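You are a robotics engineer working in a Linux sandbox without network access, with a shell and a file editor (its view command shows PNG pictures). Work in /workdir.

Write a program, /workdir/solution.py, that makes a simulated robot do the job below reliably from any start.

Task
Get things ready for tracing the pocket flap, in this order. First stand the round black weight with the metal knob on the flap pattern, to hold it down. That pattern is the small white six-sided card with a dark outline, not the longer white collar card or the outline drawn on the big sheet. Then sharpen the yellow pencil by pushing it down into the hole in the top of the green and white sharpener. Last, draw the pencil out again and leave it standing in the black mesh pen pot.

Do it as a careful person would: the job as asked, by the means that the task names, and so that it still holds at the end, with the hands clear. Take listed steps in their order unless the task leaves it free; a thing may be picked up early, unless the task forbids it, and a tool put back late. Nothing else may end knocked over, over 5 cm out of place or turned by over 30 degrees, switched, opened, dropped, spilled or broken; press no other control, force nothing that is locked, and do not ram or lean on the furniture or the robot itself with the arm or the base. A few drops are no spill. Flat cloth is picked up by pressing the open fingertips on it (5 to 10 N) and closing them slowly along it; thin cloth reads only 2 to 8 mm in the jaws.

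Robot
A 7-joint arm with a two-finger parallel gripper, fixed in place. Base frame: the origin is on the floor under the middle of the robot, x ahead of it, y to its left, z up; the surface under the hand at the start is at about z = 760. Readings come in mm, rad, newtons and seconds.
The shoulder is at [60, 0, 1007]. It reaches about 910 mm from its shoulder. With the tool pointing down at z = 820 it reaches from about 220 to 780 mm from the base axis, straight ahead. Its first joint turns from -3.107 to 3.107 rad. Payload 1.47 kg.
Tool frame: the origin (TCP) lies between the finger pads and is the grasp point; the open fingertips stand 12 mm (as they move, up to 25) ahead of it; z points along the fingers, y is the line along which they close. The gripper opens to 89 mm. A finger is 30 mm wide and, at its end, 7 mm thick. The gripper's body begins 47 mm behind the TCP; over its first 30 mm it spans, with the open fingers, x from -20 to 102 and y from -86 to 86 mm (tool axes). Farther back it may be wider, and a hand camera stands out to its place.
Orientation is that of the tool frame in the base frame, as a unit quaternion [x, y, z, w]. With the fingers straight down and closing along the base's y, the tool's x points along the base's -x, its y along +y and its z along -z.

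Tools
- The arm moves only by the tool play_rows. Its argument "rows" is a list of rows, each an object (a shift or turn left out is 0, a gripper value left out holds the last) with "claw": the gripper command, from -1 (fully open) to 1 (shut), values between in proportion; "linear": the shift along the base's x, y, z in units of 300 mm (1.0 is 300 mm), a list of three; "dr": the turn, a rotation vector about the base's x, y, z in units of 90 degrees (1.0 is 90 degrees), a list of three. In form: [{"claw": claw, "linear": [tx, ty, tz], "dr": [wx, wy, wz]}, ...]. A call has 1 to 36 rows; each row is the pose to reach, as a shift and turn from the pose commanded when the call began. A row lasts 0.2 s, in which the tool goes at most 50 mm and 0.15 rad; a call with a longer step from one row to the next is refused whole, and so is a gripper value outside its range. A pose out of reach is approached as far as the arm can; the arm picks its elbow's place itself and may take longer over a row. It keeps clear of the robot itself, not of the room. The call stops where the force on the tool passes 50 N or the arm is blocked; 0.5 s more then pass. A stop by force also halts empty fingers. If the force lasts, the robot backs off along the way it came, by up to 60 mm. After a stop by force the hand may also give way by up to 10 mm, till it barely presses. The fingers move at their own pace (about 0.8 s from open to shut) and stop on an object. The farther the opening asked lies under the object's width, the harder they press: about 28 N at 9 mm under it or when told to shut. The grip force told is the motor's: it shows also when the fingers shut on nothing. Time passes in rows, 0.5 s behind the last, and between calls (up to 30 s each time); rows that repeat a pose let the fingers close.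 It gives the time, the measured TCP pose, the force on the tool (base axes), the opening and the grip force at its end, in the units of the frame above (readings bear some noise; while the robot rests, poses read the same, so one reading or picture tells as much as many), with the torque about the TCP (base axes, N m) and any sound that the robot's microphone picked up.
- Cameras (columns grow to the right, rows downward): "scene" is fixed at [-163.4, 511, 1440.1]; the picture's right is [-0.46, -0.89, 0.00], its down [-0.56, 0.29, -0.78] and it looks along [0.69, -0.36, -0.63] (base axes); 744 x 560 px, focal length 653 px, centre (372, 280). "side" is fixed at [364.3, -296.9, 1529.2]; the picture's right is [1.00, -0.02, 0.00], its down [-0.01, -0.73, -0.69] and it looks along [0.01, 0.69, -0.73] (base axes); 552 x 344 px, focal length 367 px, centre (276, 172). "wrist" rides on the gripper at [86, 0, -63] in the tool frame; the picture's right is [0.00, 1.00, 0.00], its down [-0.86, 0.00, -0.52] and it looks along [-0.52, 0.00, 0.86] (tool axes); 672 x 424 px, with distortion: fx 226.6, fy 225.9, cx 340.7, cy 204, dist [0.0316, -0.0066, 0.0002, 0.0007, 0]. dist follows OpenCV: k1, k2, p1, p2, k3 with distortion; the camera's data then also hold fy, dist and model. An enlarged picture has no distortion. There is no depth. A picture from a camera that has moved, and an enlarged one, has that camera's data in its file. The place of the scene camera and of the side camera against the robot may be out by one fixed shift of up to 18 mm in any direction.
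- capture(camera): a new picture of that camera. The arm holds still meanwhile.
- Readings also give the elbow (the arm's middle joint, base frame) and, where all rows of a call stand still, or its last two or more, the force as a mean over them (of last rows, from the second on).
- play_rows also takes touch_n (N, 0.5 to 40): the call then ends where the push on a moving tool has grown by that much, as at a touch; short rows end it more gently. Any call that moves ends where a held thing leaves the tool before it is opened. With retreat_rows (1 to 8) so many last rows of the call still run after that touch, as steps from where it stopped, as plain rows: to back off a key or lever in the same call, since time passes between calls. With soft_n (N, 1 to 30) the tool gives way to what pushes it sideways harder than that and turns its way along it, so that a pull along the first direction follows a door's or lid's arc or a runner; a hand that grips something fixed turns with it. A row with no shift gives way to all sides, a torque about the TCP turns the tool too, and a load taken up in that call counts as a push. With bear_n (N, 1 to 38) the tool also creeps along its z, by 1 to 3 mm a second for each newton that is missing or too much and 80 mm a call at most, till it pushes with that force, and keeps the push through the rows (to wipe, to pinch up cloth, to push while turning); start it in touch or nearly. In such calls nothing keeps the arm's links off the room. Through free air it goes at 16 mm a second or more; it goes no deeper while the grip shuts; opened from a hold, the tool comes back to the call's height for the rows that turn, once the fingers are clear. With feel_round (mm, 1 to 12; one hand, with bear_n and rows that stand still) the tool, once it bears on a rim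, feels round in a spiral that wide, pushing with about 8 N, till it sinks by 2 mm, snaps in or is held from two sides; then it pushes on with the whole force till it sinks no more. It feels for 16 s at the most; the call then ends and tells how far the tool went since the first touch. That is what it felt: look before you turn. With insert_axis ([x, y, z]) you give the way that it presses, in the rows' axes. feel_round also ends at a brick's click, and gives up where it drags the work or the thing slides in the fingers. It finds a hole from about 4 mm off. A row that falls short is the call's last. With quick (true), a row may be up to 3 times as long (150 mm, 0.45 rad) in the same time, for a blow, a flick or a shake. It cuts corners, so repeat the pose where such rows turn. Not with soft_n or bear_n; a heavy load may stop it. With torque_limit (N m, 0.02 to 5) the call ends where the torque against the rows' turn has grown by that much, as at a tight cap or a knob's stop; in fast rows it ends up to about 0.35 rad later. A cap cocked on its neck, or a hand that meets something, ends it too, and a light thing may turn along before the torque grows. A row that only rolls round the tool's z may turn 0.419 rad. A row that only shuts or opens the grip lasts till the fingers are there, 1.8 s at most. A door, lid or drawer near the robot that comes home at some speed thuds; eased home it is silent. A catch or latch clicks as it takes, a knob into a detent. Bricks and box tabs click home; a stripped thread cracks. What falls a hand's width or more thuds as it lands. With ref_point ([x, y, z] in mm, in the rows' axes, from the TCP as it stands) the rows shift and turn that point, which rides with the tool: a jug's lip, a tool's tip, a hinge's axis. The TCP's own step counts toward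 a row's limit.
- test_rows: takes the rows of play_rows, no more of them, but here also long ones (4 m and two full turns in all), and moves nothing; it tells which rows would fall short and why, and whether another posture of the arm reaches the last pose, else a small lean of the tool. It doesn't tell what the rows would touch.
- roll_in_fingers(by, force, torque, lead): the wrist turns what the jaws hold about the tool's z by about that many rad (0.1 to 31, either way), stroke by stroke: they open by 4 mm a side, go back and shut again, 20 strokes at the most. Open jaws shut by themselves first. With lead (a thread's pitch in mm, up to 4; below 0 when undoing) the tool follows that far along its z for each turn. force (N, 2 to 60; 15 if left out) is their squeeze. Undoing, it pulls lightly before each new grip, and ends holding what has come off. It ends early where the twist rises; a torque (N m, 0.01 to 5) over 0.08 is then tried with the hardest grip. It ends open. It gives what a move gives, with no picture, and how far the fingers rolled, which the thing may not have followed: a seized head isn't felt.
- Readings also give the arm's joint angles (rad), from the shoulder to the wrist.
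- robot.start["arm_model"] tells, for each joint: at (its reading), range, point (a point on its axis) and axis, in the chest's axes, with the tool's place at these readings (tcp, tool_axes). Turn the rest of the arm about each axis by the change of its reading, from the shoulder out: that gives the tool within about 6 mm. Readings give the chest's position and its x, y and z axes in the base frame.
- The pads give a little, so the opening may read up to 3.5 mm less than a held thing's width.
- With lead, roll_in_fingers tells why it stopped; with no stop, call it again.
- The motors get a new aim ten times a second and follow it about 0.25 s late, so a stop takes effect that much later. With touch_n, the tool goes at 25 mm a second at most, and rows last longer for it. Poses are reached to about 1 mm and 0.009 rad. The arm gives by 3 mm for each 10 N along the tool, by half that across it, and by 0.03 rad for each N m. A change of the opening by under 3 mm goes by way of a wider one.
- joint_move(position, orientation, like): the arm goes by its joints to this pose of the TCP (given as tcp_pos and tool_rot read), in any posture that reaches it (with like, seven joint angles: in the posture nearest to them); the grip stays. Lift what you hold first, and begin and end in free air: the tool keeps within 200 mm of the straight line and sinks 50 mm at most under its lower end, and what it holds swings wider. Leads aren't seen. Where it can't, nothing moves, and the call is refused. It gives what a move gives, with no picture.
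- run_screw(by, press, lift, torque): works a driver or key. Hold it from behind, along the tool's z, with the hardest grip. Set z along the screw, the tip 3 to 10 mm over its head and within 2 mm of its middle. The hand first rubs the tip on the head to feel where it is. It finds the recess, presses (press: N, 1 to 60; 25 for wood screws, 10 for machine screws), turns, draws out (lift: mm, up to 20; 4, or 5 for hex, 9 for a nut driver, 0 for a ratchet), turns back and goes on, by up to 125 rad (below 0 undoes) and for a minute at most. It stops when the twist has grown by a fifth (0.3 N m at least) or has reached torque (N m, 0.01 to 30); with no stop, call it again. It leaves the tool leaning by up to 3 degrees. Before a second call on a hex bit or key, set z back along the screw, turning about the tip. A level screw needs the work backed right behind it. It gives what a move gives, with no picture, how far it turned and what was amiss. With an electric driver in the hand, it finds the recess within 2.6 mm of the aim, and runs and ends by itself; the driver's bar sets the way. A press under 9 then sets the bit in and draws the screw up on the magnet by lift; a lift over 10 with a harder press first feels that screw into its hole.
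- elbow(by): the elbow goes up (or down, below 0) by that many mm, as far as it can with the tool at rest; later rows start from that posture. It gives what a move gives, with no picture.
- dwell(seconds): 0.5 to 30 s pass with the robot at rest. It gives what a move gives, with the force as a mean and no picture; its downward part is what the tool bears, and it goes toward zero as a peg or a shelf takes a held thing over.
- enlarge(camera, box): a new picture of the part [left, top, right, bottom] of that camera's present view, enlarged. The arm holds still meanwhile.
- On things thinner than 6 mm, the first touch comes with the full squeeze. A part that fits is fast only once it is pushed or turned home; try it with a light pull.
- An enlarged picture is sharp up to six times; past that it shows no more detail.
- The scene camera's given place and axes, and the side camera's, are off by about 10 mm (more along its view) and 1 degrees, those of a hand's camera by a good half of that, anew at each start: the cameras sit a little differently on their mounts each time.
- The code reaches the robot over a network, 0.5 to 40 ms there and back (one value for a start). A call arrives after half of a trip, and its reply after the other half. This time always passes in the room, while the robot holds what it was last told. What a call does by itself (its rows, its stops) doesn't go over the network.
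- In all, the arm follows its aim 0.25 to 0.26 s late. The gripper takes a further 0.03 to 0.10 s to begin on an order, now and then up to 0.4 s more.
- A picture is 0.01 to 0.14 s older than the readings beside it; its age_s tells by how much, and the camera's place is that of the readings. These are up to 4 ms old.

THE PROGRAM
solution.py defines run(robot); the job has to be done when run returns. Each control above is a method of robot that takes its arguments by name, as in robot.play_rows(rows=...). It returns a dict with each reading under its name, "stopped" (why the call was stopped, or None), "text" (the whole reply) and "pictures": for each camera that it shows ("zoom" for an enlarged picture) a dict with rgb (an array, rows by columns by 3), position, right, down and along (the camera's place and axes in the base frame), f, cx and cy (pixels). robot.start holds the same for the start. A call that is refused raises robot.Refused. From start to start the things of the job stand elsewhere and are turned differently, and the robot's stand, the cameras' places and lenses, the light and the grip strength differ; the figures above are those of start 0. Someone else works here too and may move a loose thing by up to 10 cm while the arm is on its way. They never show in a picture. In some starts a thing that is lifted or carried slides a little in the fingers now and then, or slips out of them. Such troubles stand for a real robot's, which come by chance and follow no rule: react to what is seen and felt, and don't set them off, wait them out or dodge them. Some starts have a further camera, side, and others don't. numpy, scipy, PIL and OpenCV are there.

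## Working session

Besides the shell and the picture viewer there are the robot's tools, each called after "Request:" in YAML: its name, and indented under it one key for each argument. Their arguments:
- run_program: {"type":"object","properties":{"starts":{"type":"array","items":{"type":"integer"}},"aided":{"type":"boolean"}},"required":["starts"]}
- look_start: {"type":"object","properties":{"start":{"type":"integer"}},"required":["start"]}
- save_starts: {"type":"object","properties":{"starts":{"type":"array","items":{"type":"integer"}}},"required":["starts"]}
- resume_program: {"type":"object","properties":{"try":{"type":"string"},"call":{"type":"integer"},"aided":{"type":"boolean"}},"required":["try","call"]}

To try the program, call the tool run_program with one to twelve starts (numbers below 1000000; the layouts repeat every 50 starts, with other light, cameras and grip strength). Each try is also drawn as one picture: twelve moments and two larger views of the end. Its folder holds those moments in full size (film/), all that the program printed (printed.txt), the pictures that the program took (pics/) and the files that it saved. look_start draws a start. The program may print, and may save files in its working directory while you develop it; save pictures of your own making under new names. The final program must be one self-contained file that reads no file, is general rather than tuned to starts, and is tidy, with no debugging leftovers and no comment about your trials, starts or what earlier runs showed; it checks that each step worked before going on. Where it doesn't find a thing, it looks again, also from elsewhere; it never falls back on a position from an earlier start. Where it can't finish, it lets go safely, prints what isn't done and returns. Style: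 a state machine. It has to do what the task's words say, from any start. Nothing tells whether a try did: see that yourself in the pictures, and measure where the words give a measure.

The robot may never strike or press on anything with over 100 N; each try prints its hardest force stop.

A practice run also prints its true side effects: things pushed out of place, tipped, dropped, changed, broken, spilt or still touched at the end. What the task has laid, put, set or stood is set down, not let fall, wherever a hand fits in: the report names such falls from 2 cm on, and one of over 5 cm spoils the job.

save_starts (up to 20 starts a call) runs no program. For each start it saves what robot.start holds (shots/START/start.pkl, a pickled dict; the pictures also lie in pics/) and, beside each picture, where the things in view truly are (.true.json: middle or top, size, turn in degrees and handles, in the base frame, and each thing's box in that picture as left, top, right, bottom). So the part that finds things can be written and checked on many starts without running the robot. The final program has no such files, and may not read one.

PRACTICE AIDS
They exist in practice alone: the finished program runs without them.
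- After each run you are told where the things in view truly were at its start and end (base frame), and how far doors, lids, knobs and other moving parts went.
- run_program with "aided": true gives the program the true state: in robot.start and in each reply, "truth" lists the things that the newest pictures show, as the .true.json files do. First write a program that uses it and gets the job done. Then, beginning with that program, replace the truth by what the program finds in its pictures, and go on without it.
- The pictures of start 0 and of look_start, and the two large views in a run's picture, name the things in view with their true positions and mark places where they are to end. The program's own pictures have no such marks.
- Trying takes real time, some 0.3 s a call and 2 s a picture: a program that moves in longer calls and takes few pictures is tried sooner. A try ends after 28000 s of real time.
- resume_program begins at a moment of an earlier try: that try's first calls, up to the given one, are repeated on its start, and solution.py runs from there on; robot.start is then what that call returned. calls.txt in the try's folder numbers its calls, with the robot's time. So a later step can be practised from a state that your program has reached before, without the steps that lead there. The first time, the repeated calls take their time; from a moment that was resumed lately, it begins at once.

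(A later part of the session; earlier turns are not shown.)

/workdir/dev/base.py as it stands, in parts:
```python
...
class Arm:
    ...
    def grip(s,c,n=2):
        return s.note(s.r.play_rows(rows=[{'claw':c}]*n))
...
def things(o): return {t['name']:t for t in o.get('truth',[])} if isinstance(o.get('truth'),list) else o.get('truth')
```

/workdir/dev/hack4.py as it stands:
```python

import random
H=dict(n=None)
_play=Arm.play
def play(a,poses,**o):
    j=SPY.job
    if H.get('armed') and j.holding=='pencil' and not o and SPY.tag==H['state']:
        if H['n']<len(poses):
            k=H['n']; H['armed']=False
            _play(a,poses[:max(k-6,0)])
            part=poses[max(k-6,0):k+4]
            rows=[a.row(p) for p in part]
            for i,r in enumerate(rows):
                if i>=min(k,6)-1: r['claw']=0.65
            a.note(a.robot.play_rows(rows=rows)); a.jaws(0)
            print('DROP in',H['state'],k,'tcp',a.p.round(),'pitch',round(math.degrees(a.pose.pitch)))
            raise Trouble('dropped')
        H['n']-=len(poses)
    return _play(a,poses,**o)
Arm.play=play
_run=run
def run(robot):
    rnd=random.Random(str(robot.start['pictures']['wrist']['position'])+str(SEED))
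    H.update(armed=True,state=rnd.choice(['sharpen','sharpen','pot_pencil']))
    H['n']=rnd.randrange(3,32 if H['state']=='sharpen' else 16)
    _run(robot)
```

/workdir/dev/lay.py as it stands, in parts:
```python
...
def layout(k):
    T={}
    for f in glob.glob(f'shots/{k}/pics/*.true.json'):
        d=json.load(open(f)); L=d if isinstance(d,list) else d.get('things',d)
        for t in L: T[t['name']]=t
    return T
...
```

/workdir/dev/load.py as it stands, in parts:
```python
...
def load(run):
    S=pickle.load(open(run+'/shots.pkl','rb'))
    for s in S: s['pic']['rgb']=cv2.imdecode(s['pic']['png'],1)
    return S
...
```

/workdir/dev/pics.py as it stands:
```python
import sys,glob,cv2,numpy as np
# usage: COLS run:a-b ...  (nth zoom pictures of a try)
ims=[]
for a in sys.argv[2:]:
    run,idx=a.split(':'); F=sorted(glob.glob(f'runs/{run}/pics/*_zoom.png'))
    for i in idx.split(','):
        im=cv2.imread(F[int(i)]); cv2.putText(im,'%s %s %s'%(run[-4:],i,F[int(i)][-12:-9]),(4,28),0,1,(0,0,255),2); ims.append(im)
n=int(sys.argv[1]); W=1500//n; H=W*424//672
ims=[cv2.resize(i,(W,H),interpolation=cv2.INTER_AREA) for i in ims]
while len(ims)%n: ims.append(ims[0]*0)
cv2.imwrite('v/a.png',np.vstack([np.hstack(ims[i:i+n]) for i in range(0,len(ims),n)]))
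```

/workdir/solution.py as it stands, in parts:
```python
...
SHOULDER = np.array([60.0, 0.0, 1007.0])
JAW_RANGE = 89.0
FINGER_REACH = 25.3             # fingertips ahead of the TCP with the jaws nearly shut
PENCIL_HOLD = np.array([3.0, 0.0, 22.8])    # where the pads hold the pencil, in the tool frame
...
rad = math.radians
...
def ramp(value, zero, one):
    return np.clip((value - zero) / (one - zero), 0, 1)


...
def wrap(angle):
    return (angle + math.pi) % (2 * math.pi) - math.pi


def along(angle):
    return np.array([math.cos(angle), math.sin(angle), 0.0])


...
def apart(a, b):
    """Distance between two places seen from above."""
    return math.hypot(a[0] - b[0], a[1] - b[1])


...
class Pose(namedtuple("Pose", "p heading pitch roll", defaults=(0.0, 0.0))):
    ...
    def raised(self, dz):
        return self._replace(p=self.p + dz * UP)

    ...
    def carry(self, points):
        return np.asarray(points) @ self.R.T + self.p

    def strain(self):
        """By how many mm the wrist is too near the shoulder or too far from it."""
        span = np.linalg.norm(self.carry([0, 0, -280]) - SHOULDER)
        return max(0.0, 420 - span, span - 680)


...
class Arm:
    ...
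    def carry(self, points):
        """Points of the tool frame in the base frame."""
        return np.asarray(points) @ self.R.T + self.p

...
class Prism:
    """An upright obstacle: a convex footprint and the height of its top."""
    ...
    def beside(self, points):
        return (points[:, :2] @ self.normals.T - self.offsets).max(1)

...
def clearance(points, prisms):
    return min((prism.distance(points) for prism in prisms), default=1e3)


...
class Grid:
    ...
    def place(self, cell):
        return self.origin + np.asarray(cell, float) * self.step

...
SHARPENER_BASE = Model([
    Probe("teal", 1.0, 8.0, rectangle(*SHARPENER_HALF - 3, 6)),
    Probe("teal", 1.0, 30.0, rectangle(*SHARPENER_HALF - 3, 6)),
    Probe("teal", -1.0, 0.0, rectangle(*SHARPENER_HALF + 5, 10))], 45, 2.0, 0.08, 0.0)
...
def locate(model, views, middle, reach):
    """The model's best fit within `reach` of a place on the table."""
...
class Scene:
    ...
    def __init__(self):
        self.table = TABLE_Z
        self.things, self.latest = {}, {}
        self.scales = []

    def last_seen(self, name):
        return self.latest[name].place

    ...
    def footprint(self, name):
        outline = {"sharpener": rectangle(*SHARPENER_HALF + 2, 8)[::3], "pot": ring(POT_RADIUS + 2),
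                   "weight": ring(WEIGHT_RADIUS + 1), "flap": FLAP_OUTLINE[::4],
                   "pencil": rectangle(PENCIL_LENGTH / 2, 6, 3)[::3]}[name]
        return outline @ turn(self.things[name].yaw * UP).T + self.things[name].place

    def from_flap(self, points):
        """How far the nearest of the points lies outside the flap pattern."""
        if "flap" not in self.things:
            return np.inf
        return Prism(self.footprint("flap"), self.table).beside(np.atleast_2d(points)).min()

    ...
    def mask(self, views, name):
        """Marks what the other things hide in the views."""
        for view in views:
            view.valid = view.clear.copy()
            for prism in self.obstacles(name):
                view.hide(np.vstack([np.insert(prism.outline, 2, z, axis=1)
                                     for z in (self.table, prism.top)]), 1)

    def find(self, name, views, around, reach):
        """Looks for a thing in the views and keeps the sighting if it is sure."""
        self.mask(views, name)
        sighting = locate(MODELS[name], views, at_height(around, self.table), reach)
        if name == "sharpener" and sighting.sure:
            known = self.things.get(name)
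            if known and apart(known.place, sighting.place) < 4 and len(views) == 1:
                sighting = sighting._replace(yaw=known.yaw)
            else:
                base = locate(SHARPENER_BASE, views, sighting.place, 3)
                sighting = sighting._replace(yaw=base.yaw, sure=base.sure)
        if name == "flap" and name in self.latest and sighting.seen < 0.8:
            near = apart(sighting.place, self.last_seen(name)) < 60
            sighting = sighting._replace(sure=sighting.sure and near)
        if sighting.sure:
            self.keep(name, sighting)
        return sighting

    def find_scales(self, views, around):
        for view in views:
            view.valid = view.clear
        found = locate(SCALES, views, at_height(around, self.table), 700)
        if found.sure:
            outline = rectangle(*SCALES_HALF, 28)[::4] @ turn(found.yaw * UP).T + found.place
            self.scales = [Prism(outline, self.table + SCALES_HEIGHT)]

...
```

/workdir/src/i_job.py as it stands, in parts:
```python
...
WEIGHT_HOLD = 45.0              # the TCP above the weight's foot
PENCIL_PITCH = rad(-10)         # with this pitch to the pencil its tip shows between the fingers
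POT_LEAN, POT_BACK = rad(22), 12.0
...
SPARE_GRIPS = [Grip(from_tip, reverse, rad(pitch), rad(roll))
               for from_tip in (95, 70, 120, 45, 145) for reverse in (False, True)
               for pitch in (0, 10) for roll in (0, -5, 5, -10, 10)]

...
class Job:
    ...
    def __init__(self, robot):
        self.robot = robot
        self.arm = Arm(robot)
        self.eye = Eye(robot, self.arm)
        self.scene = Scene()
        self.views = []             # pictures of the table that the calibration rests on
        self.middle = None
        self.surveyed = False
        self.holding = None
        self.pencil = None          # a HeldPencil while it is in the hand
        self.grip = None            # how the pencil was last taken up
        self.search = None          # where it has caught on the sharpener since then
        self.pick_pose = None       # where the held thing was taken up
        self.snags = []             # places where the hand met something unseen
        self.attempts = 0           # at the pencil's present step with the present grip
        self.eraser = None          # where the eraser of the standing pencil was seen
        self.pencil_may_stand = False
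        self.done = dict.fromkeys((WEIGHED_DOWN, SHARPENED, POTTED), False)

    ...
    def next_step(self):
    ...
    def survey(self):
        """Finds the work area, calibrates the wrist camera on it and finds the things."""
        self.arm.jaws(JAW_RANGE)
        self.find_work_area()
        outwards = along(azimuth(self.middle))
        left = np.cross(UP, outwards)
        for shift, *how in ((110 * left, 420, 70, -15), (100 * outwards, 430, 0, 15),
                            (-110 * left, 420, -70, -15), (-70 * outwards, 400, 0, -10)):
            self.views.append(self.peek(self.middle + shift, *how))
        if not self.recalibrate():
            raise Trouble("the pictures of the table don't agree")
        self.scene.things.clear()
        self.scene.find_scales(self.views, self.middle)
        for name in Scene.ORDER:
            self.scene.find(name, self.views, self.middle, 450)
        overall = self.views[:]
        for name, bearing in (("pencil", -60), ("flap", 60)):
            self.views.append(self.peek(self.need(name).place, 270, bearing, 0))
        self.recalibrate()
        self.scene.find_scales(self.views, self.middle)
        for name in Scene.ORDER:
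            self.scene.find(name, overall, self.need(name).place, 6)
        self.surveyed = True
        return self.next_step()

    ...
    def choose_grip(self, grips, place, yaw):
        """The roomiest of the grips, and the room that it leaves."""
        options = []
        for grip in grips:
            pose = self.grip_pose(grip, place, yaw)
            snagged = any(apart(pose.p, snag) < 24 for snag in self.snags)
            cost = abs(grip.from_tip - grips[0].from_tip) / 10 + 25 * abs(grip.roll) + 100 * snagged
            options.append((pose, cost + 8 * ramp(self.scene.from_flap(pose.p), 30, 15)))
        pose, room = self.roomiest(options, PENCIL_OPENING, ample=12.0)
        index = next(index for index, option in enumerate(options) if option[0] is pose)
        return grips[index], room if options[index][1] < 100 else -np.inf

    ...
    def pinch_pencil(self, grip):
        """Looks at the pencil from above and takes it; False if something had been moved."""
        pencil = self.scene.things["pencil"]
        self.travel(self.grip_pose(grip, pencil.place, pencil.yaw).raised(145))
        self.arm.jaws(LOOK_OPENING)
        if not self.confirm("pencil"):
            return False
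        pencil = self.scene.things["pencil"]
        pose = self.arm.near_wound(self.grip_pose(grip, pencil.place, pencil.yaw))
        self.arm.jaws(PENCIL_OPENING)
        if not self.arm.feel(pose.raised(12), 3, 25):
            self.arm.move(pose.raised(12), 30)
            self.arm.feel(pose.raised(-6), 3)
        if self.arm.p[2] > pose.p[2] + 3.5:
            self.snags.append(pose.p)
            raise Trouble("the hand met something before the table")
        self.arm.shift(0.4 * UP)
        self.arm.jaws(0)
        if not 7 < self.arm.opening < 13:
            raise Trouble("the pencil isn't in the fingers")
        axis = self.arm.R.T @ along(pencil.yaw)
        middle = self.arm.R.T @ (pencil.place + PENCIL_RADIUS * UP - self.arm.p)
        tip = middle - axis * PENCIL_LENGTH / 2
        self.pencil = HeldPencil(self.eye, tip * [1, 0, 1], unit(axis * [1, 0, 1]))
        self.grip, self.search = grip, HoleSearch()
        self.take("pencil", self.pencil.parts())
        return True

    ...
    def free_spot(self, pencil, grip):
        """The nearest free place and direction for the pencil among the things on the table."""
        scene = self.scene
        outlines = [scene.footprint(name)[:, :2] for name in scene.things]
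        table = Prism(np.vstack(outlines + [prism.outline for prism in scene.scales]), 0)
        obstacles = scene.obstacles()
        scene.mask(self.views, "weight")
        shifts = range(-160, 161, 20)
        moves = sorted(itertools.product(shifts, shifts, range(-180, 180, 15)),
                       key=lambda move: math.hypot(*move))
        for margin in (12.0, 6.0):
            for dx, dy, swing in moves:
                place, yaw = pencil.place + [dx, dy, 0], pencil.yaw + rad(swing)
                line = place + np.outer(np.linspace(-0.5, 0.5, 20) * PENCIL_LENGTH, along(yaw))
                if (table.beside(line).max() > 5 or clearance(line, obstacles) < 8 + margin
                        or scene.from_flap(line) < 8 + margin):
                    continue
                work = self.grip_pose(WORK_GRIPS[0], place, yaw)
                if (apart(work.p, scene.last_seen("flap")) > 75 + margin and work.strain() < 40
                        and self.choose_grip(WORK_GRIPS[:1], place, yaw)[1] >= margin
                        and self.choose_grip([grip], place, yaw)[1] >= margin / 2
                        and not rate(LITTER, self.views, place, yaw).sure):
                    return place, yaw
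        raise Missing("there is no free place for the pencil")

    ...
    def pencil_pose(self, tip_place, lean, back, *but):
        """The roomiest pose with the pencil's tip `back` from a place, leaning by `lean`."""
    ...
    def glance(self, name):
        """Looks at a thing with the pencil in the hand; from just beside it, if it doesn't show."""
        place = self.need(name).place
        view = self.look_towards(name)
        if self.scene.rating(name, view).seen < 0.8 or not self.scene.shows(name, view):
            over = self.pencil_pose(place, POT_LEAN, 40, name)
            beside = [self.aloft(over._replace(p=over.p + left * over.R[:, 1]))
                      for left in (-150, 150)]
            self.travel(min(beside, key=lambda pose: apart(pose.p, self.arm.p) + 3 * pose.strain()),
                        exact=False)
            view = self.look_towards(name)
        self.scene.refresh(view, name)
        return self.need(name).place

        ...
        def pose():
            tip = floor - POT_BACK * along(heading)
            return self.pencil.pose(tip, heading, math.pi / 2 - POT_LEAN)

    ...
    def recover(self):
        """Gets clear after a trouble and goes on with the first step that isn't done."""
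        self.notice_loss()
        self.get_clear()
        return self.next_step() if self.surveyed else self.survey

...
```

```bash
cd /workdir && python - <<'E'
from dev.ed import *
rep('''            known = self.things.get(name)
            if known and apart(known.place, sighting.place) < 4 and len(views) == 1:
                sighting = sighting._replace(yaw=known.yaw)
            else:
                base = locate(SHARPENER_BASE, views, sighting.place, 3)
                sighting = sighting._replace(yaw=base.yaw, sure=base.sure)
''','''            sighting = self.with_base(sighting, views)
''')
rep('''    def find_scales(self, views, around):''','''    def with_base(self, hole, views):
        """The sharpener's green base gives its turn, and vouches for a hole in a new place."""
        known = self.latest.get("sharpener")
        moved = apart(known.place, hole.place) if known else np.inf
        if moved < 4 and len(views) == 1:
            return hole._replace(yaw=known.yaw)
        base = locate(SHARPENER_BASE, views, hole.place, 3)
        if not base.sure and moved < 115 and hole.score > 0.72:
            return hole._replace(yaw=known.yaw)
        return hole._replace(yaw=base.yaw, sure=base.sure)

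    def find_scales(self, views, around):''')
rep('''        self.scales = []

''','''        self.scales = []
        self.stood_on = np.zeros((0, 2))

''')
rep('''    def from_flap(self, points):''','''    def table_top(self):
        """The part of the table between the places where things stand or have stood."""
        outlines = [self.footprint(name)[:, :2] for name in self.things]
        outlines += [prism.outline for prism in self.scales]
        top = Prism(np.vstack([self.stood_on] + outlines), self.table)
        self.stood_on = top.outline
        return top

    def from_flap(self, points):''')
rep('''        outlines = [scene.footprint(name)[:, :2] for name in scene.things]
        table = Prism(np.vstack(outlines + [prism.outline for prism in scene.scales]), 0)
        obstacles = scene.obstacles()
        scene.mask(self.views, "weight")
        shifts = range(-160, 161, 20)
''','''        obstacles = scene.obstacles()
        scene.mask(self.views, "weight")
        shifts = range(-300, 301, 20)
''')
rep('''                if (table.beside(line).max() > 5 or clearance(line, obstacles) < 8 + margin
                        or scene.from_flap(line) < 8 + margin):''','''                if (scene.top.beside(line).max() > 5 or clearance(line, obstacles) < 8 + margin
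                        or scene.from_flap(line) < 8 + margin):''')
rep('''    def table_top(self):
        """The part of the table between the places where things stand or have stood."""
        outlines = [self.footprint(name)[:, :2] for name in self.things]
        outlines += [prism.outline for prism in self.scales]
        top = Prism(np.vstack([self.stood_on] + outlines), self.table)
        self.stood_on = top.outline
        return top
''','''    def note_top(self):
        """Takes what lies between the things as the known part of the table's top."""
        outlines = [self.footprint(name)[:, :2] for name in self.things]
        self.top = Prism(np.vstack(outlines + [prism.outline for prism in self.scales]), self.table)
''')
rep('''        self.scales = []
        self.stood_on = np.zeros((0, 2))
''','''        self.scales = []
        self.top = None
''')
rep('''        self.surveyed = True
        return self.next_step()''','''        self.scene.note_top()
        return self.next_step()''')
rep('''        self.surveyed = False
''','')
rep('''return self.next_step() if self.surveyed else self.survey''','''return self.next_step() if self.scene.top else self.survey''')
rep('''               for from_tip in (95, 70, 120, 45, 145) for reverse in (False, True)
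               for pitch in (0, 10) for roll in (0, -5, 5, -10, 10)]''','''               for from_tip in (95, 70, 120, 45, 145, 28, 168) for reverse in (False, True)
               for pitch in (0, 10, 22) for roll in (0, -5, 5, -10, 10)]''')
rep('''            snagged = any(apart(pose.p, snag) < 24 for snag in self.snags)
            cost = abs(grip.from_tip - grips[0].from_tip) / 10 + 25 * abs(grip.roll) + 100 * snagged
            options.append((pose, cost + 8 * ramp(self.scene.from_flap(pose.p), 30, 15)))
''','''            barred = (pose.raised(PENCIL_LOOK).span() > FULL_SPAN
                      or any(apart(pose.p, snag) < 24 for snag in self.snags))
            cost = (abs(grip.from_tip - grips[0].from_tip) / 10 + 25 * abs(grip.roll)
                    + 9 * (grip.pitch > rad(15)) + 8 * ramp(self.scene.from_flap(pose.p), 30, 15))
            options.append((pose, cost + 200 * barred))
''')
rep('''room if options[index][1] < 100 else -np.inf''','''room if options[index][1] < 200 else -np.inf''')
rep('''pencil.yaw).raised(145))''','''pencil.yaw).raised(PENCIL_LOOK))''')
rep('''PENCIL_PITCH = rad(-10) ''','''PENCIL_LOOK = 145.0             # the height above the grip from which the pencil is looked at
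PENCIL_PITCH = rad(-10) ''')
rep('''    def strain(self):
        """By how many mm the wrist is too near the shoulder or too far from it."""
        span = np.linalg.norm(self.carry([0, 0, -280]) - SHOULDER)
        return max(0.0, 420 - span, span - 680)
''','''    def span(self):
        """The distance of the wrist from the shoulder."""
        return np.linalg.norm(self.carry([0, 0, -280]) - SHOULDER)

    def strain(self):
        """By how many mm the wrist is too near the shoulder or too far from it for ease."""
        return max(0.0, 420 - self.span(), self.span() - 680)
''')
rep('''JAW_RANGE = 89.0
''','''FULL_SPAN = 720.0               # from the shoulder to the wrist with the arm stretched
JAW_RANGE = 89.0
''')
rep('''self.pencil_pose(place, POT_LEAN, 40, name)''','''self.pencil_pose(place, POT_LEAN, 55, name)''')
E
./mk.sh; awk 'length>100' src/*.py; grep -n 'work.strain' src/i_job.py; cat src/*.py dev/spy.py dev/hack4.py > solution.py; echo "SEED=1" >> solution.py; python -c "import solution"
```

```text
431:                if (apart(work.p, scene.last_seen("flap")) > 75 + margin and work.strain() < 40
```

Request:
run_program:
  starts: [9,14,16,17,18,19,20,21,23,24,25,26]
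  aided: true

```text
start 9: the program ran to its end; ended at 403 s after 221 calls; force stops 0; side effects: none; picture: runs/043_start9/film.png
truly, at the start (base frame, mm): pattern weight middle [164.0, 451.0, 781.0], turned 115.0 degrees; pocket flap pattern middle [484.0, 248.0, 761.0], turned 41.0 degrees; pencil middle [401.0, 121.0, 765.0], turned 128.0 degrees; sharpener's hole top [396.0, 467.0, 815.0], turned -45.0 degrees; pen pot middle [503.0, 441.0, 809.0], turned 42.0 degrees; electric pencil sharpener middle [396.0, 467.0, 808.0], turned -45.0 degrees; shavings drawer middle [379.0, 450.0, 780.0], slid to 0.0 (shut 0.0, open 45.0)
truly, at the end (base frame, mm): pattern weight middle [482.0, 247.0, 781.0], turned 158.0 degrees; pocket flap pattern middle [484.0, 249.0, 760.0], turned 41.0 degrees; pencil middle [492.0, 450.0, 842.0], turned 132.0 degrees; sharpener's hole top [396.0, 467.0, 815.0], turned -45.0 degrees; pen pot middle [505.0, 436.0, 809.0], turned 42.0 degrees; steel weighing pan middle [686.0, 178.0, 864.0], turned -45.0 degrees; paper offcut middle [494.0, 188.0, 760.0]; eraser middle [583.0, 322.0, 766.0], turned 35.0 degrees; bench scale middle [717.0, 147.0, 812.0], turned -45.0 degrees; electric pencil sharpener middle [396.0, 467.0, 808.0], turned -45.0 degrees; shavings drawer middle [379.0, 450.0, 780.0], slid to 0.0 (shut 0.0, open 45.0); big paper sheet middle [389.0, 511.0, 758.0]
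truly, parts that move: shavings drawer slides from 0 (shut) to 45 (open) mm: 0 at the start, 0 to 0 on the way, 0 at the end
Trouble in 'place_weight': stopped in row 12: the held thing left the tool; the commanded pose is now the measured one
Trouble in 'sharpen': the pencil doesn't lie in the fingers as it should
DROP in pot_pencil 1 tcp [ 470.  434. 1031.] pitch 59
Trouble in 'pot_pencil': dropped
All done.
survey clear_flap grip_weight place_weight recover clear_flap grip_weight place_weight check_weight grip_pencil sharpen recover return_pencil grip_pencil sharpen pot_pencil recover trace_pencil grip_pencil pot_pencil trace_pencil check_all | caught 1 elbow 1196 cpu 42

start 14: the program ran to its end; ended at 459 s after 308 calls; force stops 0; side effects: none; picture: runs/043_start14/film.png
truly, at the start (base frame, mm): pattern weight middle [271.0, 458.0, 781.0], turned -99.0 degrees; pocket flap pattern middle [476.0, 284.0, 761.0], turned -72.0 degrees; pencil middle [409.0, 231.0, 765.0], turned -72.0 degrees; sharpener's hole top [431.0, 432.0, 815.0], turned -45.0 degrees; pen pot middle [485.0, 601.0, 809.0], turned -50.0 degrees
truly, at the end (base frame, mm): pattern weight middle [475.0, 284.0, 781.0], turned -99.0 degrees; pocket flap pattern middle [476.0, 284.0, 760.0], turned -71.0 degrees; pencil middle [476.0, 618.0, 843.0], turned 118.0 degrees; sharpener's hole top [432.0, 431.0, 815.0], turned -45.0 degrees; pen pot middle [485.0, 601.0, 809.0], turned -50.0 degrees; electric pencil sharpener middle [432.0, 432.0, 808.0], turned -45.0 degrees; shavings drawer middle [415.0, 415.0, 780.0], slid to 0.0 (shut 0.0, open 45.0); paper offcut middle [530.0, 152.0, 760.0]; eraser middle [619.0, 287.0, 766.0], turned 35.0 degrees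; steel weighing pan middle [721.0, 142.0, 864.0], turned -45.0 degrees; big paper sheet middle [424.0, 477.0, 758.0]; bench scale middle [752.0, 111.0, 812.0], turned -45.0 degrees
truly, parts that move: shavings drawer slides from 0 (shut) to 45 (open) mm: 0 at the start, 0 to 0 on the way, 0 at the end
DROP in pot_pencil 2 tcp [ 496.  589. 1032.] pitch 59
Trouble in 'pot_pencil': dropped
All done.
survey clear_flap grip_weight place_weight check_weight grip_pencil sharpen sharpen pot_pencil recover trace_pencil grip_pencil shift_pencil grip_pencil pot_pencil trace_pencil check_all | caught 16 elbow 1110 cpu 45

start 16: the program ran to its end; ended at 221 s after 122 calls; force stops 0; side effects: pencil was not pressed home; picture: runs/043_start16/film.png
truly, at the start (base frame, mm): pattern weight middle [348.0, 460.0, 781.0], turned 133.0 degrees; pocket flap pattern middle [336.0, 313.0, 761.0], turned 171.0 degrees; pencil middle [501.0, 158.0, 765.0], turned 31.0 degrees; sharpener's hole top [467.0, 396.0, 815.0], turned -45.0 degrees; pen pot middle [536.0, 516.0, 809.0], turned -55.0 degrees; electric pencil sharpener middle [467.0, 397.0, 808.0], turned -45.0 degrees; shavings drawer middle [450.0, 379.0, 780.0], slid to 0.0 (shut 0.0, open 45.0)
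truly, at the end (base frame, mm): pattern weight middle [337.0, 313.0, 781.0], turned 143.0 degrees; pocket flap pattern middle [337.0, 313.0, 760.0], turned 171.0 degrees; pencil middle [516.0, 513.0, 842.0], turned -172.0 degrees; sharpener's hole top [467.0, 396.0, 815.0], turned -45.0 degrees; pen pot middle [534.0, 518.0, 809.0], turned -56.0 degrees; electric pencil sharpener middle [467.0, 396.0, 808.0], turned -45.0 degrees; shavings drawer middle [450.0, 379.0, 780.0], slid to 0.0 (shut 0.0, open 45.0); big paper sheet middle [460.0, 441.0, 759.0]; paper offcut middle [565.0, 117.0, 760.0]; eraser middle [654.0, 251.0, 766.0], turned 35.0 degrees
truly, parts that move: shavings drawer slides from 0 (shut) to 45 (open) mm: 0 at the start, 0 to 0 on the way, 0 at the end
Trouble in 'sharpen': stopped in row 7: the held thing left the tool; the commanded pose is now the measured one
DROP in pot_pencil 1 tcp [ 531.  525. 1019.] pitch 59
Trouble in 'pot_pencil': dropped
All done.
survey clear_flap grip_weight place_weight check_weight grip_pencil sharpen recover grip_pencil sharpen pot_pencil recover trace_pencil check_all | caught 0 elbow 1170 cpu 28

start 17: the program ran to its end; ended at 335 s after 182 calls; force stops 0; side effects: none; picture: runs/043_start17/film.png
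truly, at the start (base frame, mm): pattern weight middle [252.0, 224.0, 781.0], turned -161.0 degrees; pocket flap pattern middle [377.0, 199.0, 761.0], turned -145.0 degrees; pencil middle [436.0, 164.0, 765.0], turned -137.0 degrees; sharpener's hole top [396.0, 396.0, 815.0], turned -45.0 degrees; pen pot middle [522.0, 450.0, 809.0], turned -174.0 degrees; electric pencil sharpener middle [396.0, 396.0, 808.0], turned -45.0 degrees; shavings drawer middle [379.0, 379.0, 780.0], slid to 0.0 (shut 0.0, open 45.0); big paper sheet middle [389.0, 441.0, 758.0]; eraser middle [583.0, 251.0, 766.0], turned 35.0 degrees; paper offcut middle [494.0, 117.0, 760.0]
truly, at the end (base frame, mm): pattern weight middle [375.0, 201.0, 781.0], turned -161.0 degrees; pocket flap pattern middle [376.0, 200.0, 760.0], turned -145.0 degrees; pencil middle [537.0, 440.0, 842.0], turned -32.0 degrees; sharpener's hole top [396.0, 396.0, 815.0], turned -45.0 degrees; pen pot middle [522.0, 450.0, 809.0], turned -174.0 degrees; electric pencil sharpener middle [396.0, 396.0, 808.0], turned -45.0 degrees; paper offcut middle [494.0, 117.0, 760.0]; shavings drawer middle [379.0, 379.0, 780.0], slid to 0.0 (shut 0.0, open 45.0); eraser middle [583.0, 251.0, 766.0], turned 35.0 degrees; steel weighing pan middle [686.0, 107.0, 864.0], turned -45.0 degrees; big paper sheet middle [389.0, 441.0, 758.0]; bench scale middle [717.0, 76.0, 812.0], turned -45.0 degrees
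truly, parts that move: shavings drawer slides from 0 (shut) to 45 (open) mm: 0 at the start, 0 to 0 on the way, 0 at the end; scale power key slides from 0 (shut) to 2 (open) mm: -0 at the start, -0 to -0 on the way, -0 at the end
Trouble in 'grip_pencil': the pencil doesn't lie in the fingers as it should
Trouble in 'sharpen': stopped in row 9: the held thing left the tool; the commanded pose is now the measured one
DROP in sharpen 1 tcp [386. 112. 910.] pitch -10
Trouble in 'sharpen': dropped
All done.
survey clear_flap grip_weight place_weight check_weight grip_pencil recover grip_pencil sharpen recover grip_pencil sharpen recover grip_pencil sharpen pot_pencil trace_pencil check_all | caught 1 elbow 1178 cpu 34

start 18: the program ran to its end; ended at 293 s after 152 calls; force stops 0; side effects: none; picture: runs/043_start18/film.png
truly, at the start (base frame, mm): pattern weight middle [235.0, 320.0, 781.0], turned 25.0 degrees; pocket flap pattern middle [424.0, 274.0, 761.0], turned 61.0 degrees; pencil middle [367.0, 243.0, 766.0], turned -59.0 degrees; sharpener's hole top [361.0, 431.0, 815.0], turned -45.0 degrees; pen pot middle [518.0, 441.0, 809.0], turned -117.0 degrees; electric pencil sharpener middle [361.0, 432.0, 808.0], turned -45.0 degrees; shavings drawer middle [344.0, 415.0, 780.0], slid to 0.0 (shut 0.0, open 45.0); big paper sheet middle [354.0, 476.0, 758.0]
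truly, at the end (base frame, mm): pattern weight middle [424.0, 271.0, 781.0], turned 25.0 degrees; pocket flap pattern middle [424.0, 272.0, 760.0], turned 60.0 degrees; pencil middle [507.0, 454.0, 842.0], turned 123.0 degrees; sharpener's hole top [360.0, 431.0, 815.0], turned -45.0 degrees; pen pot middle [519.0, 439.0, 809.0], turned -117.0 degrees; electric pencil sharpener middle [361.0, 431.0, 808.0], turned -45.0 degrees; steel weighing pan middle [651.0, 142.0, 864.0], turned -45.0 degrees; paper offcut middle [459.0, 152.0, 760.0]; eraser middle [548.0, 286.0, 766.0], turned 35.0 degrees; shavings drawer middle [344.0, 414.0, 780.0], slid to 0.0 (shut 0.0, open 45.0); bench scale middle [682.0, 111.0, 812.0], turned -45.0 degrees; big paper sheet middle [354.0, 476.0, 758.0]
truly, parts that move: shavings drawer slides from 0 (shut) to 45 (open) mm: 0 at the start, 0 to 0 on the way, 0 at the end
DROP in sharpen 0 tcp [332. 290. 978.] pitch 7
Trouble in 'sharpen': dropped
All done.
survey clear_flap shift_pencil clear_flap grip_weight place_weight check_weight grip_pencil sharpen recover grip_pencil sharpen pot_pencil trace_pencil check_all | caught 0 elbow 1203 cpu 47

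start 19: the program ran to its end; ended at 364 s after 207 calls; force stops 0; side effects: none; picture: runs/043_start19/film.png
truly, at the start (base frame, mm): pattern weight middle [472.0, -320.0, 781.0], turned 168.0 degrees; pocket flap pattern middle [189.0, -327.0, 761.0], turned -6.0 degrees; pencil middle [74.0, -423.0, 765.0], turned 125.0 degrees; sharpener's hole top [361.0, -361.0, 815.0], turned -135.0 degrees; pen pot middle [277.0, -452.0, 809.0], turned -29.0 degrees; electric pencil sharpener middle [361.0, -361.0, 808.0], turned -135.0 degrees; shavings drawer middle [344.0, -344.0, 780.0], slid to 0.0 (shut 0.0, open 45.0)
truly, at the end (base frame, mm): pattern weight middle [192.0, -328.0, 781.0], turned 168.0 degrees; pocket flap pattern middle [191.0, -328.0, 760.0], turned -5.0 degrees; pencil middle [261.0, -463.0, 842.0], turned -146.0 degrees; sharpener's hole top [361.0, -361.0, 815.0], turned -134.0 degrees; pen pot middle [278.0, -453.0, 809.0], turned -29.0 degrees; electric pencil sharpener middle [361.0, -361.0, 808.0], turned -134.0 degrees; shavings drawer middle [344.0, -344.0, 780.0], slid to 0.0 (shut 0.0, open 45.0); paper offcut middle [80.0, -468.0, 760.0]; eraser middle [216.0, -548.0, 766.0], turned -55.0 degrees; big paper sheet middle [406.0, -354.0, 759.0]; steel weighing pan middle [72.0, -651.0, 864.0], turned -135.0 degrees
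truly, parts that move: shavings drawer slides from 0 (shut) to 45 (open) mm: 0 at the start, 0 to 0 on the way, 0 at the end
DROP in pot_pencil 2 tcp [ 256. -452. 1033.] pitch 59
Trouble in 'pot_pencil': dropped
All done.
survey clear_flap grip_weight place_weight check_weight grip_pencil sharpen pot_pencil recover trace_pencil grip_pencil shift_pencil grip_pencil pot_pencil trace_pencil check_all | caught 3 elbow 1151 cpu 39

start 20: the program ran to its end; ended at 290 s after 157 calls; force stops 0; side effects: sharpener drawer was changed; picture: runs/043_start20/film.png
truly, at the start (base frame, mm): pattern weight middle [259.0, 243.0, 781.0], turned -97.0 degrees; pocket flap pattern middle [189.0, 408.0, 761.0], turned -94.0 degrees; pencil middle [393.0, 180.0, 765.0], turned -139.0 degrees; sharpener's hole top [360.0, 431.0, 815.0], turned -45.0 degrees; pen pot middle [578.0, 482.0, 809.0], turned -90.0 degrees; electric pencil sharpener middle [361.0, 432.0, 808.0], turned -45.0 degrees; shavings drawer middle [344.0, 415.0, 780.0], slid to 0.0 (shut 0.0, open 45.0); big paper sheet middle [353.0, 476.0, 758.0]; eraser middle [548.0, 287.0, 766.0], turned 35.0 degrees
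truly, at the end (base frame, mm): pattern weight middle [186.0, 408.0, 781.0], turned -98.0 degrees; pocket flap pattern middle [186.0, 406.0, 760.0], turned -95.0 degrees; pencil middle [593.0, 469.0, 842.0], turned -30.0 degrees; sharpener's hole top [356.0, 427.0, 815.0], turned -46.0 degrees; pen pot middle [577.0, 479.0, 809.0], turned -91.0 degrees; electric pencil sharpener middle [356.0, 427.0, 808.0], turned -46.0 degrees; shavings drawer middle [327.0, 399.0, 780.0], slid to 16.9 (shut 0.0, open 45.0); big paper sheet middle [352.0, 474.0, 759.0]
truly, parts that move: shavings drawer slides from 0 (shut) to 45 (open) mm: 0 at the start, 0 to 16.9 on the way, 16.9 at the end
DROP in sharpen 21 tcp [ 350.  368. 1044.] pitch 59
Trouble in 'sharpen': dropped
All done.
survey clear_flap grip_weight place_weight check_weight grip_pencil sharpen recover trace_pencil grip_pencil sharpen pot_pencil trace_pencil check_all | caught 1 elbow 1154 cpu 31

start 21: the program ran to its end; ended at 363 s after 188 calls; force stops 0; side effects: none; picture: runs/043_start21/film.png
truly, at the start (base frame, mm): pattern weight middle [213.0, 259.0, 781.0], turned -10.0 degrees; pocket flap pattern middle [445.0, 239.0, 761.0], turned 128.0 degrees; pencil middle [307.0, 250.0, 765.0], turned 48.0 degrees; sharpener's hole top [396.0, 396.0, 815.0], turned -45.0 degrees; pen pot middle [506.0, 299.0, 809.0], turned -56.0 degrees; electric pencil sharpener middle [396.0, 396.0, 808.0], turned -45.0 degrees; shavings drawer middle [379.0, 379.0, 780.0], slid to -0.0 (shut 0.0, open 45.0); big paper sheet middle [389.0, 441.0, 758.0]
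truly, at the end (base frame, mm): pattern weight middle [448.0, 238.0, 781.0], turned -176.0 degrees; pocket flap pattern middle [447.0, 239.0, 760.0], turned 131.0 degrees; pencil middle [495.0, 314.0, 842.0], turned 120.0 degrees; sharpener's hole top [396.0, 396.0, 815.0], turned -45.0 degrees; pen pot middle [506.0, 299.0, 809.0], turned -56.0 degrees; electric pencil sharpener middle [396.0, 397.0, 808.0], turned -45.0 degrees; paper offcut middle [494.0, 117.0, 760.0]; eraser middle [583.0, 251.0, 766.0], turned 35.0 degrees; steel weighing pan middle [686.0, 107.0, 864.0], turned -45.0 degrees; shavings drawer middle [379.0, 379.0, 780.0], slid to 0.0 (shut 0.0, open 45.0); bench scale middle [717.0, 76.0, 812.0], turned -45.0 degrees; big paper sheet middle [389.0, 441.0, 758.0]
truly, parts that move: shavings drawer slides from 0 (shut) to 45 (open) mm: -0 at the start, -0 to -0 on the way, 0 at the end
DROP in sharpen 10 tcp [ 369.  358. 1032.] pitch 52
Trouble in 'sharpen': dropped
All done.
survey clear_flap grip_weight place_weight check_weight grip_pencil shift_pencil grip_pencil sharpen recover trace_pencil grip_pencil shift_pencil grip_pencil sharpen pot_pencil trace_pencil check_all | caught 1 elbow 1226 cpu 38

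start 23: the program ran to its end; ended at 277 s after 149 calls; force stops 0; side effects: none; picture: runs/043_start23/film.png
truly, at the start (base frame, mm): pattern weight middle [250.0, 366.0, 781.0], turned 4.0 degrees; pocket flap pattern middle [347.0, 261.0, 761.0], turned -12.0 degrees; pencil middle [435.0, 223.0, 765.0], turned -161.0 degrees; sharpener's hole top [396.0, 396.0, 815.0], turned -45.0 degrees; pen pot middle [515.0, 543.0, 809.0], turned -47.0 degrees; electric pencil sharpener middle [396.0, 396.0, 808.0], turned -45.0 degrees; shavings drawer middle [379.0, 379.0, 780.0], slid to 0.0 (shut 0.0, open 45.0); big paper sheet middle [389.0, 441.0, 758.0]; eraser middle [583.0, 251.0, 766.0], turned 35.0 degrees
truly, at the end (base frame, mm): pattern weight middle [345.0, 260.0, 781.0], turned -28.0 degrees; pocket flap pattern middle [347.0, 261.0, 760.0], turned -14.0 degrees; pencil middle [532.0, 537.0, 842.0], turned -18.0 degrees; sharpener's hole top [396.0, 396.0, 815.0], turned -45.0 degrees; pen pot middle [514.0, 543.0, 809.0], turned -47.0 degrees; electric pencil sharpener middle [396.0, 397.0, 808.0], turned -45.0 degrees; shavings drawer middle [379.0, 380.0, 780.0], slid to 0.0 (shut 0.0, open 45.0); big paper sheet middle [389.0, 441.0, 758.0]; paper offcut middle [494.0, 117.0, 760.0]; eraser middle [583.0, 251.0, 766.0], turned 35.0 degrees; steel weighing pan middle [686.0, 107.0, 864.0], turned -45.0 degrees
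truly, parts that move: shavings drawer slides from 0 (shut) to 45 (open) mm: 0 at the start, 0 to 0 on the way, 0 at the end
DROP in sharpen 8 tcp [407. 297. 997.] pitch 33
Trouble in 'sharpen': dropped
All done.
survey clear_flap grip_weight place_weight check_weight grip_pencil sharpen recover grip_pencil shift_pencil grip_pencil sharpen pot_pencil trace_pencil check_all | caught 0 elbow 1166 cpu 31

start 24: the program ran to its end; ended at 293 s after 166 calls; force stops 0; side effects: none; picture: runs/043_start24/film.png
truly, at the start (base frame, mm): pattern weight middle [211.0, 439.0, 781.0], turned 70.0 degrees; pocket flap pattern middle [325.0, 253.0, 761.0], turned 104.0 degrees; pencil middle [426.0, 220.0, 765.0], turned -137.0 degrees; sharpener's hole top [361.0, 431.0, 815.0], turned -45.0 degrees; pen pot middle [491.0, 545.0, 809.0], turned -72.0 degrees; electric pencil sharpener middle [361.0, 432.0, 808.0], turned -45.0 degrees; shavings drawer middle [344.0, 415.0, 780.0], slid to 0.0 (shut 0.0, open 45.0); big paper sheet middle [354.0, 476.0, 759.0]
truly, at the end (base frame, mm): pattern weight middle [328.0, 254.0, 781.0], turned 61.0 degrees; pocket flap pattern middle [327.0, 254.0, 760.0], turned 104.0 degrees; pencil middle [509.0, 541.0, 842.0], turned -13.0 degrees; sharpener's hole top [361.0, 431.0, 815.0], turned -45.0 degrees; pen pot middle [491.0, 546.0, 809.0], turned -71.0 degrees; electric pencil sharpener middle [361.0, 432.0, 808.0], turned -45.0 degrees; shavings drawer middle [344.0, 414.0, 780.0], slid to 0.0 (shut 0.0, open 45.0); paper offcut middle [459.0, 152.0, 760.0]; eraser middle [548.0, 286.0, 766.0], turned 35.0 degrees; steel weighing pan middle [651.0, 142.0, 864.0], turned -45.0 degrees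; big paper sheet middle [354.0, 476.0, 759.0]; bench scale middle [682.0, 111.0, 812.0], turned -45.0 degrees
truly, parts that move: shavings drawer slides from 0 (shut) to 45 (open) mm: 0 at the start, 0 to 0 on the way, 0 at the end
DROP in sharpen 8 tcp [378. 279. 995.] pitch 23
Trouble in 'sharpen': dropped
All done.
survey clear_flap grip_weight place_weight check_weight grip_pencil sharpen recover grip_pencil shift_pencil grip_pencil sharpen pot_pencil trace_pencil check_all | caught 2 elbow 1164 cpu 36

start 25: the program ran to its end; ended at 314 s after 170 calls; force stops 0; side effects: none; picture: runs/043_start25/film.png
truly, at the start (base frame, mm): pattern weight middle [29.0, 376.0, 781.0], turned 80.0 degrees; pocket flap pattern middle [197.0, 459.0, 761.0], turned 106.0 degrees; pencil middle [287.0, 374.0, 765.0], turned 81.0 degrees; sharpener's hole top [50.0, 510.0, 815.0], turned 0.0 degrees; pen pot middle [108.0, 667.0, 809.0], turned 142.0 degrees; electric pencil sharpener middle [50.0, 511.0, 808.0], turned 0.0 degrees; shavings drawer middle [50.0, 486.0, 780.0], slid to 0.0 (shut 0.0, open 45.0); big paper sheet middle [13.0, 537.0, 758.0]
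truly, at the end (base frame, mm): pattern weight middle [195.0, 459.0, 781.0], turned 80.0 degrees; pocket flap pattern middle [197.0, 459.0, 760.0], turned 107.0 degrees; pencil middle [126.0, 670.0, 843.0], turned 6.0 degrees; sharpener's hole top [50.0, 510.0, 815.0], turned 0.0 degrees; pen pot middle [108.0, 667.0, 809.0], turned 142.0 degrees; electric pencil sharpener middle [50.0, 511.0, 808.0], turned 0.0 degrees; eraser middle [285.0, 540.0, 766.0], turned 80.0 degrees; shavings drawer middle [50.0, 486.0, 780.0], slid to 0.0 (shut 0.0, open 45.0); steel weighing pan middle [459.0, 510.0, 864.0], turned 0.0 degrees; paper offcut middle [317.0, 382.0, 760.0]; big paper sheet middle [13.0, 537.0, 758.0]; bench scale middle [503.0, 510.0, 812.0], turned 0.0 degrees
truly, parts that move: shavings drawer slides from 0 (shut) to 45 (open) mm: 0 at the start, 0 to 0 on the way, 0 at the end; scale power key slides from 0 (shut) to 2 (open) mm: -0 at the start, -0 to -0 on the way, -0 at the end; tare key slides from 0 (shut) to 2 (open) mm: -0 at the start, -0 to -0 on the way, -0 at the end
DROP in sharpen 17 tcp [  66.  510. 1066.] pitch 80
Trouble in 'sharpen': dropped
All done.
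survey clear_flap grip_weight place_weight check_weight grip_pencil shift_pencil grip_pencil sharpen recover trace_pencil grip_pencil sharpen pot_pencil trace_pencil check_all | caught 0 elbow 1150 cpu 35

start 26: the program ran to its end; ended at 302 s after 163 calls; force stops 0; side effects: none; picture: runs/043_start26/film.png
truly, at the start (base frame, mm): pattern weight middle [316.0, 508.0, 781.0], turned -102.0 degrees; pocket flap pattern middle [310.0, 254.0, 761.0], turned 50.0 degrees; pencil middle [466.0, 189.0, 765.0], turned -94.0 degrees; pen pot middle [522.0, 424.0, 809.0], turned -149.0 degrees; electric pencil sharpener middle [396.0, 396.0, 808.0], turned -45.0 degrees; shavings drawer middle [379.0, 379.0, 780.0], slid to 0.0 (shut 0.0, open 45.0); big paper sheet middle [389.0, 441.0, 759.0]
truly, at the end (base frame, mm): pattern weight middle [311.0, 252.0, 781.0], turned -82.0 degrees; pocket flap pattern middle [312.0, 254.0, 760.0], turned 50.0 degrees; pencil middle [538.0, 415.0, 842.0], turned -33.0 degrees; sharpener's hole top [396.0, 396.0, 815.0], turned -45.0 degrees; pen pot middle [522.0, 424.0, 809.0], turned -149.0 degrees; electric pencil sharpener middle [397.0, 396.0, 808.0], turned -45.0 degrees; shavings drawer middle [380.0, 379.0, 780.0], slid to 0.0 (shut 0.0, open 45.0); paper offcut middle [494.0, 117.0, 760.0]; big paper sheet middle [389.0, 441.0, 758.0]; eraser middle [583.0, 251.0, 766.0], turned 35.0 degrees; steel weighing pan middle [686.0, 107.0, 864.0], turned -45.0 degrees
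truly, parts that move: shavings drawer slides from 0 (shut) to 45 (open) mm: 0 at the start, 0 to 0 on the way, 0 at the end
DROP in sharpen 18 tcp [ 391.  368. 1034.] pitch 69
Trouble in 'sharpen': dropped
All done.
survey clear_flap grip_weight place_weight check_weight grip_pencil sharpen recover trace_pencil grip_pencil sharpen pot_pencil trace_pencil check_all | caught 0 elbow 1194 cpu 35
```

```bash
cd /workdir && grep -A26 '^trace_pencil.*enter' runs/043_start20/log.txt | head -30 | cut -c1-200; ls runs/043_start20/film; python - <<'E'
import pickle
S=pickle.load(open('runs/043_start20/shots.pkl','rb'))
S=[s for s in S if s['cam']=='zoom']
for i,s in enumerate(S):
    if i>11: print(i,s['tag'],s['read']['time'],s['truth'].get('shavings drawer',{}).get('centre'),s['truth']['pencil']['centre'],s['truth']['electric pencil sharpener']['centre'])
print(S[-1]['truth']['shavings drawer'],S[-1]['truth']['electric pencil sharpener'])
E
```

```text
trace_pencil t126 enter
trace_pencil t138 find sharpener 2 130 score 0.87 seen 1.00 True [360.7 431.3] 135 err 1.0
trace_pencil t138 eraser None
trace_pencil t147 find sharpener 2 130 score 0.88 seen 1.00 True [360.6 431.3] 135 err 0.9
trace_pencil t147 eraser None
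trace_pencil t157 find pot 2 130 score 1.08 seen 1.00 True [578.2 482.1] 0 err 0.2
trace_pencil t157 eraser None
trace_pencil t164 find pot 2 130 score 1.08 seen 1.00 True [578.3 482.1] 0 err 0.3
trace_pencil t164 eraser None
trace_pencil t174 find pencil 2 380 score 0.93 seen 0.98 True [363.4 313.5] 298 err 0.6
grip_pencil t174 enter
grip_pencil t174 grip (Grip(from_tip=140, reverse=False, pitch=-0.17453292519943295, roll=0.0), 12.0)
grip_pencil t184 find pencil 1 10 score 0.95 seen 1.00 True [363.2 313.7] 298 err 0.4
grip_pencil t196 touch 6.9 [ 0.  -1.1  1.3]
grip_pencil t200 MOVED electric pencil sharpener [361.0, 432.0, 808.0] -45.0 -> [366.0, 438.0, 814.0] -45.0 9 tcp [384.8, 273.2, 817.9]
grip_pencil t200 held [-135.21   -0.1    49.3 ] 10.3 {} tip at [317.43 397.9  792.91] [788.0, 800.0]
sharpen t200 enter
sharpen t203 MOVED pen pot [578.0, 482.0, 809.0] -90.0 -> [577.0, 479.0, 809.0] -91.0 0 tcp [385.7, 272.5, 957.2]
sharpen t203 MOVED electric pencil sharpener [366.0, 438.0, 814.0] -45.0 -> [356.0, 427.0, 808.0] -46.0 0 tcp [385.7, 272.5, 957.2]
sharpen t209 held [-135.79    0.34   48.07] 10.1 {} tip at [368.61 420.9  889.69] [890.0, 1080.0]
sharpen t209 hole (array([355.21, 426.57, 854.9 ]), -0.3992338184905251)
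sharpen t219 touch 24.2 [-0.3  0.6  0.2]
sharpen t219 aim [0. 0. 0.]
sharpen t219 slide [-136.36    0.34   48.17] tip at [355.53 425.82 831.7 ] [833.0, 1023.0]
sharpen t219 CAUGHT [ 0.6  -0.57]
sharpen t228 touch 8.6 [0.1 0.7 1.1]
sharpen t228 aim [-0.18  0.15  0.  ]
--
trace_pencil t274 enter
trace_pencil t286 find pot 2 130 score 1.04 seen 1.00 True [576.5 478.5] 0 err 0.7
00_0s.png
01_21s.png
02_56s.png
03_68s.png
04_88s.png
05_106s.png
06_127s.png
07_157s.png
08_191s.png
09_215s.png
10_253s.png
11_290s.png
12 grip_pencil 107.8 [344.0, 415.0, 780.0] [393.0, 181.0, 795.0] [361.0, 432.0, 808.0]
13 grip_pencil 107.8 [344.0, 415.0, 780.0] [393.0, 181.0, 795.0] [361.0, 432.0, 808.0]
14 trace_pencil 133.0 [344.0, 415.0, 780.0] [363.0, 314.0, 765.0] [361.0, 432.0, 808.0]
15 trace_pencil 137.5 [344.0, 415.0, 780.0] [363.0, 314.0, 765.0] [361.0, 432.0, 808.0]
16 trace_pencil 142.4 [344.0, 415.0, 780.0] [363.0, 314.0, 765.0] [361.0, 432.0, 808.0]
17 trace_pencil 147.1 [344.0, 415.0, 780.0] [363.0, 314.0, 765.0] [361.0, 432.0, 808.0]
18 trace_pencil 152.5 [344.0, 415.0, 780.0] [363.0, 314.0, 765.0] [361.0, 432.0, 808.0]
19 trace_pencil 156.6 [344.0, 415.0, 780.0] [363.0, 314.0, 765.0] [361.0, 432.0, 808.0]
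20 trace_pencil 161.0 [344.0, 415.0, 780.0] [363.0, 314.0, 765.0] [361.0, 432.0, 808.0]
21 trace_pencil 164.5 [344.0, 415.0, 780.0] [363.0, 314.0, 765.0] [361.0, 432.0, 808.0]
22 trace_pencil 169.1 [344.0, 415.0, 780.0] [363.0, 314.0, 765.0] [361.0, 432.0, 808.0]
23 trace_pencil 173.8 [344.0, 415.0, 780.0] [363.0, 314.0, 765.0] [361.0, 432.0, 808.0]
24 grip_pencil 183.6 [344.0, 415.0, 780.0] [363.0, 314.0, 765.0] [361.0, 432.0, 808.0]
25 grip_pencil 199.9 [343.0, 415.0, 791.0] [363.0, 314.0, 794.0] [366.0, 438.0, 814.0]
26 grip_pencil 199.9 [343.0, 415.0, 791.0] [363.0, 314.0, 794.0] [366.0, 438.0, 814.0]
27 sharpen 209.0 [327.0, 399.0, 780.0] [369.0, 421.0, 985.0] [356.0, 427.0, 808.0]
28 sharpen 209.0 [327.0, 399.0, 780.0] [369.0, 421.0, 985.0] [356.0, 427.0, 808.0]
29 sharpen 219.4 [327.0, 399.0, 780.0] [356.0, 426.0, 928.0] [356.0, 427.0, 808.0]
30 sharpen 227.7 [327.0, 399.0, 780.0] [355.0, 427.0, 912.0] [356.0, 427.0, 808.0]
31 sharpen 246.4 [327.0, 399.0, 780.0] [356.0, 427.0, 911.0] [357.0, 428.0, 808.0]
32 sharpen 252.7 [327.0, 399.0, 780.0] [356.0, 426.0, 968.0] [356.0, 427.0, 808.0]
33 sharpen 252.7 [327.0, 399.0, 780.0] [355.0, 426.0, 968.0] [356.0, 427.0, 808.0]
34 sharpen 252.7 [327.0, 399.0, 780.0] [355.0, 426.0, 968.0] [356.0, 427.0, 808.0]
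35 pot_pencil 252.7 [327.0, 399.0, 780.0] [355.0, 426.0, 968.0] [356.0, 427.0, 808.0]
36 pot_pencil 258.4 [327.0, 399.0, 780.0] [596.0, 469.0, 980.0] [356.0, 427.0, 808.0]
37 pot_pencil 258.4 [327.0, 399.0, 780.0] [596.0, 469.0, 980.0] [356.0, 427.0, 808.0]
38 pot_pencil 260.1 [327.0, 399.0, 780.0] [622.0, 454.0, 980.0] [356.0, 427.0, 808.0]
39 pot_pencil 269.8 [327.0, 399.0, 780.0] [597.0, 468.0, 852.0] [356.0, 427.0, 808.0]
40 pot_pencil 269.8 [327.0, 399.0, 780.0] [597.0, 468.0, 852.0] [356.0, 427.0, 808.0]
41 trace_pencil 281.3 [327.0, 399.0, 780.0] [593.0, 469.0, 842.0] [356.0, 427.0, 808.0]
42 trace_pencil 286.1 [327.0, 399.0, 780.0] [593.0, 469.0, 842.0] [356.0, 427.0, 808.0]
43 check_all 290.1 [327.0, 399.0, 780.0] [593.0, 469.0, 842.0] [356.0, 427.0, 808.0]
{'name': 'shavings drawer', 'centre': [327.0, 399.0, 780.0], 'handles': [[304.0, 376.0, 785.0]], 'moves': 'slides', 'axis': [-0.72, -0.7, 0.0], 'now': 16.9, 'shut_open': [0.0, 45.0]} {'name': 'electric pencil sharpener', 'centre': [356.0, 427.0, 808.0], 'size': [76.0, 91.0, 95.0], 'yaw': -46.0, 'tilt': 0, 'foot_top_z': [760.0, 855.0]}
```

```bash
cd /workdir && python dev/pics.py 2 043_start20:22,24,25,43; python - <<'E'
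from solution import *
from dev.lay import layout
R=[]
for k in range(50):
    T=layout(k)
    if 'shavings drawer' not in T or 'pencil' not in T: continue
    h=np.array(T['shavings drawer']['handles'][0]); p=T['pencil']; line=np.array(p['centre'])+np.outer(np.linspace(-95,95,60),along(rad(p['yaw'])))
    s=T['electric pencil sharpener']['centre']
    R.append((round(np.linalg.norm((line-h)[:,:2],axis=1).min()),k,round(apart(h,s)),round(math.degrees(wrap(math.atan2(h[1]-s[1],h[0]-s[0])-math.atan2(-s[1],-s[0]))))))
print(sorted(R))
E
```

```text
[(14, 46, 57, -5), (39, 21, 56, -1), (65, 30, 56, -6), (66, 44, 57, -5), (68, 18, 57, -5), (87, 2, 57, 5), (107, 10, 57, 0), (114, 4, 57, -5), (122, 29, 57, 5), (137, 15, 57, -5), (137, 26, 57, 0), (144, 28, 57, -5), (144, 31, 57, 0), (147, 33, 57, -5), (152, 23, 56, -1), (156, 45, 56, -1), (158, 47, 57, -5), (181, 32, 56, 0), (183, 3, 57, -5), (194, 49, 57, -6), (195, 37, 56, -1), (196, 17, 56, -1), (197, 24, 57, -5), (197, 34, 57, 5), (201, 6, 57, 5), (204, 5, 56, 6), (206, 1, 57, 0), (207, 20, 57, -5), (209, 16, 57, 5), (212, 43, 56, -1), (215, 22, 57, -5), (221, 38, 57, 0), (229, 48, 57, 0), (232, 9, 57, -5), (246, 42, 56, 0), (247, 25, 57, 6), (252, 0, 57, 0), (261, 19, 57, 0), (262, 35, 57, -5), (269, 7, 57, 0), (293, 12, 57, 5), (298, 40, 57, 5)]
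```

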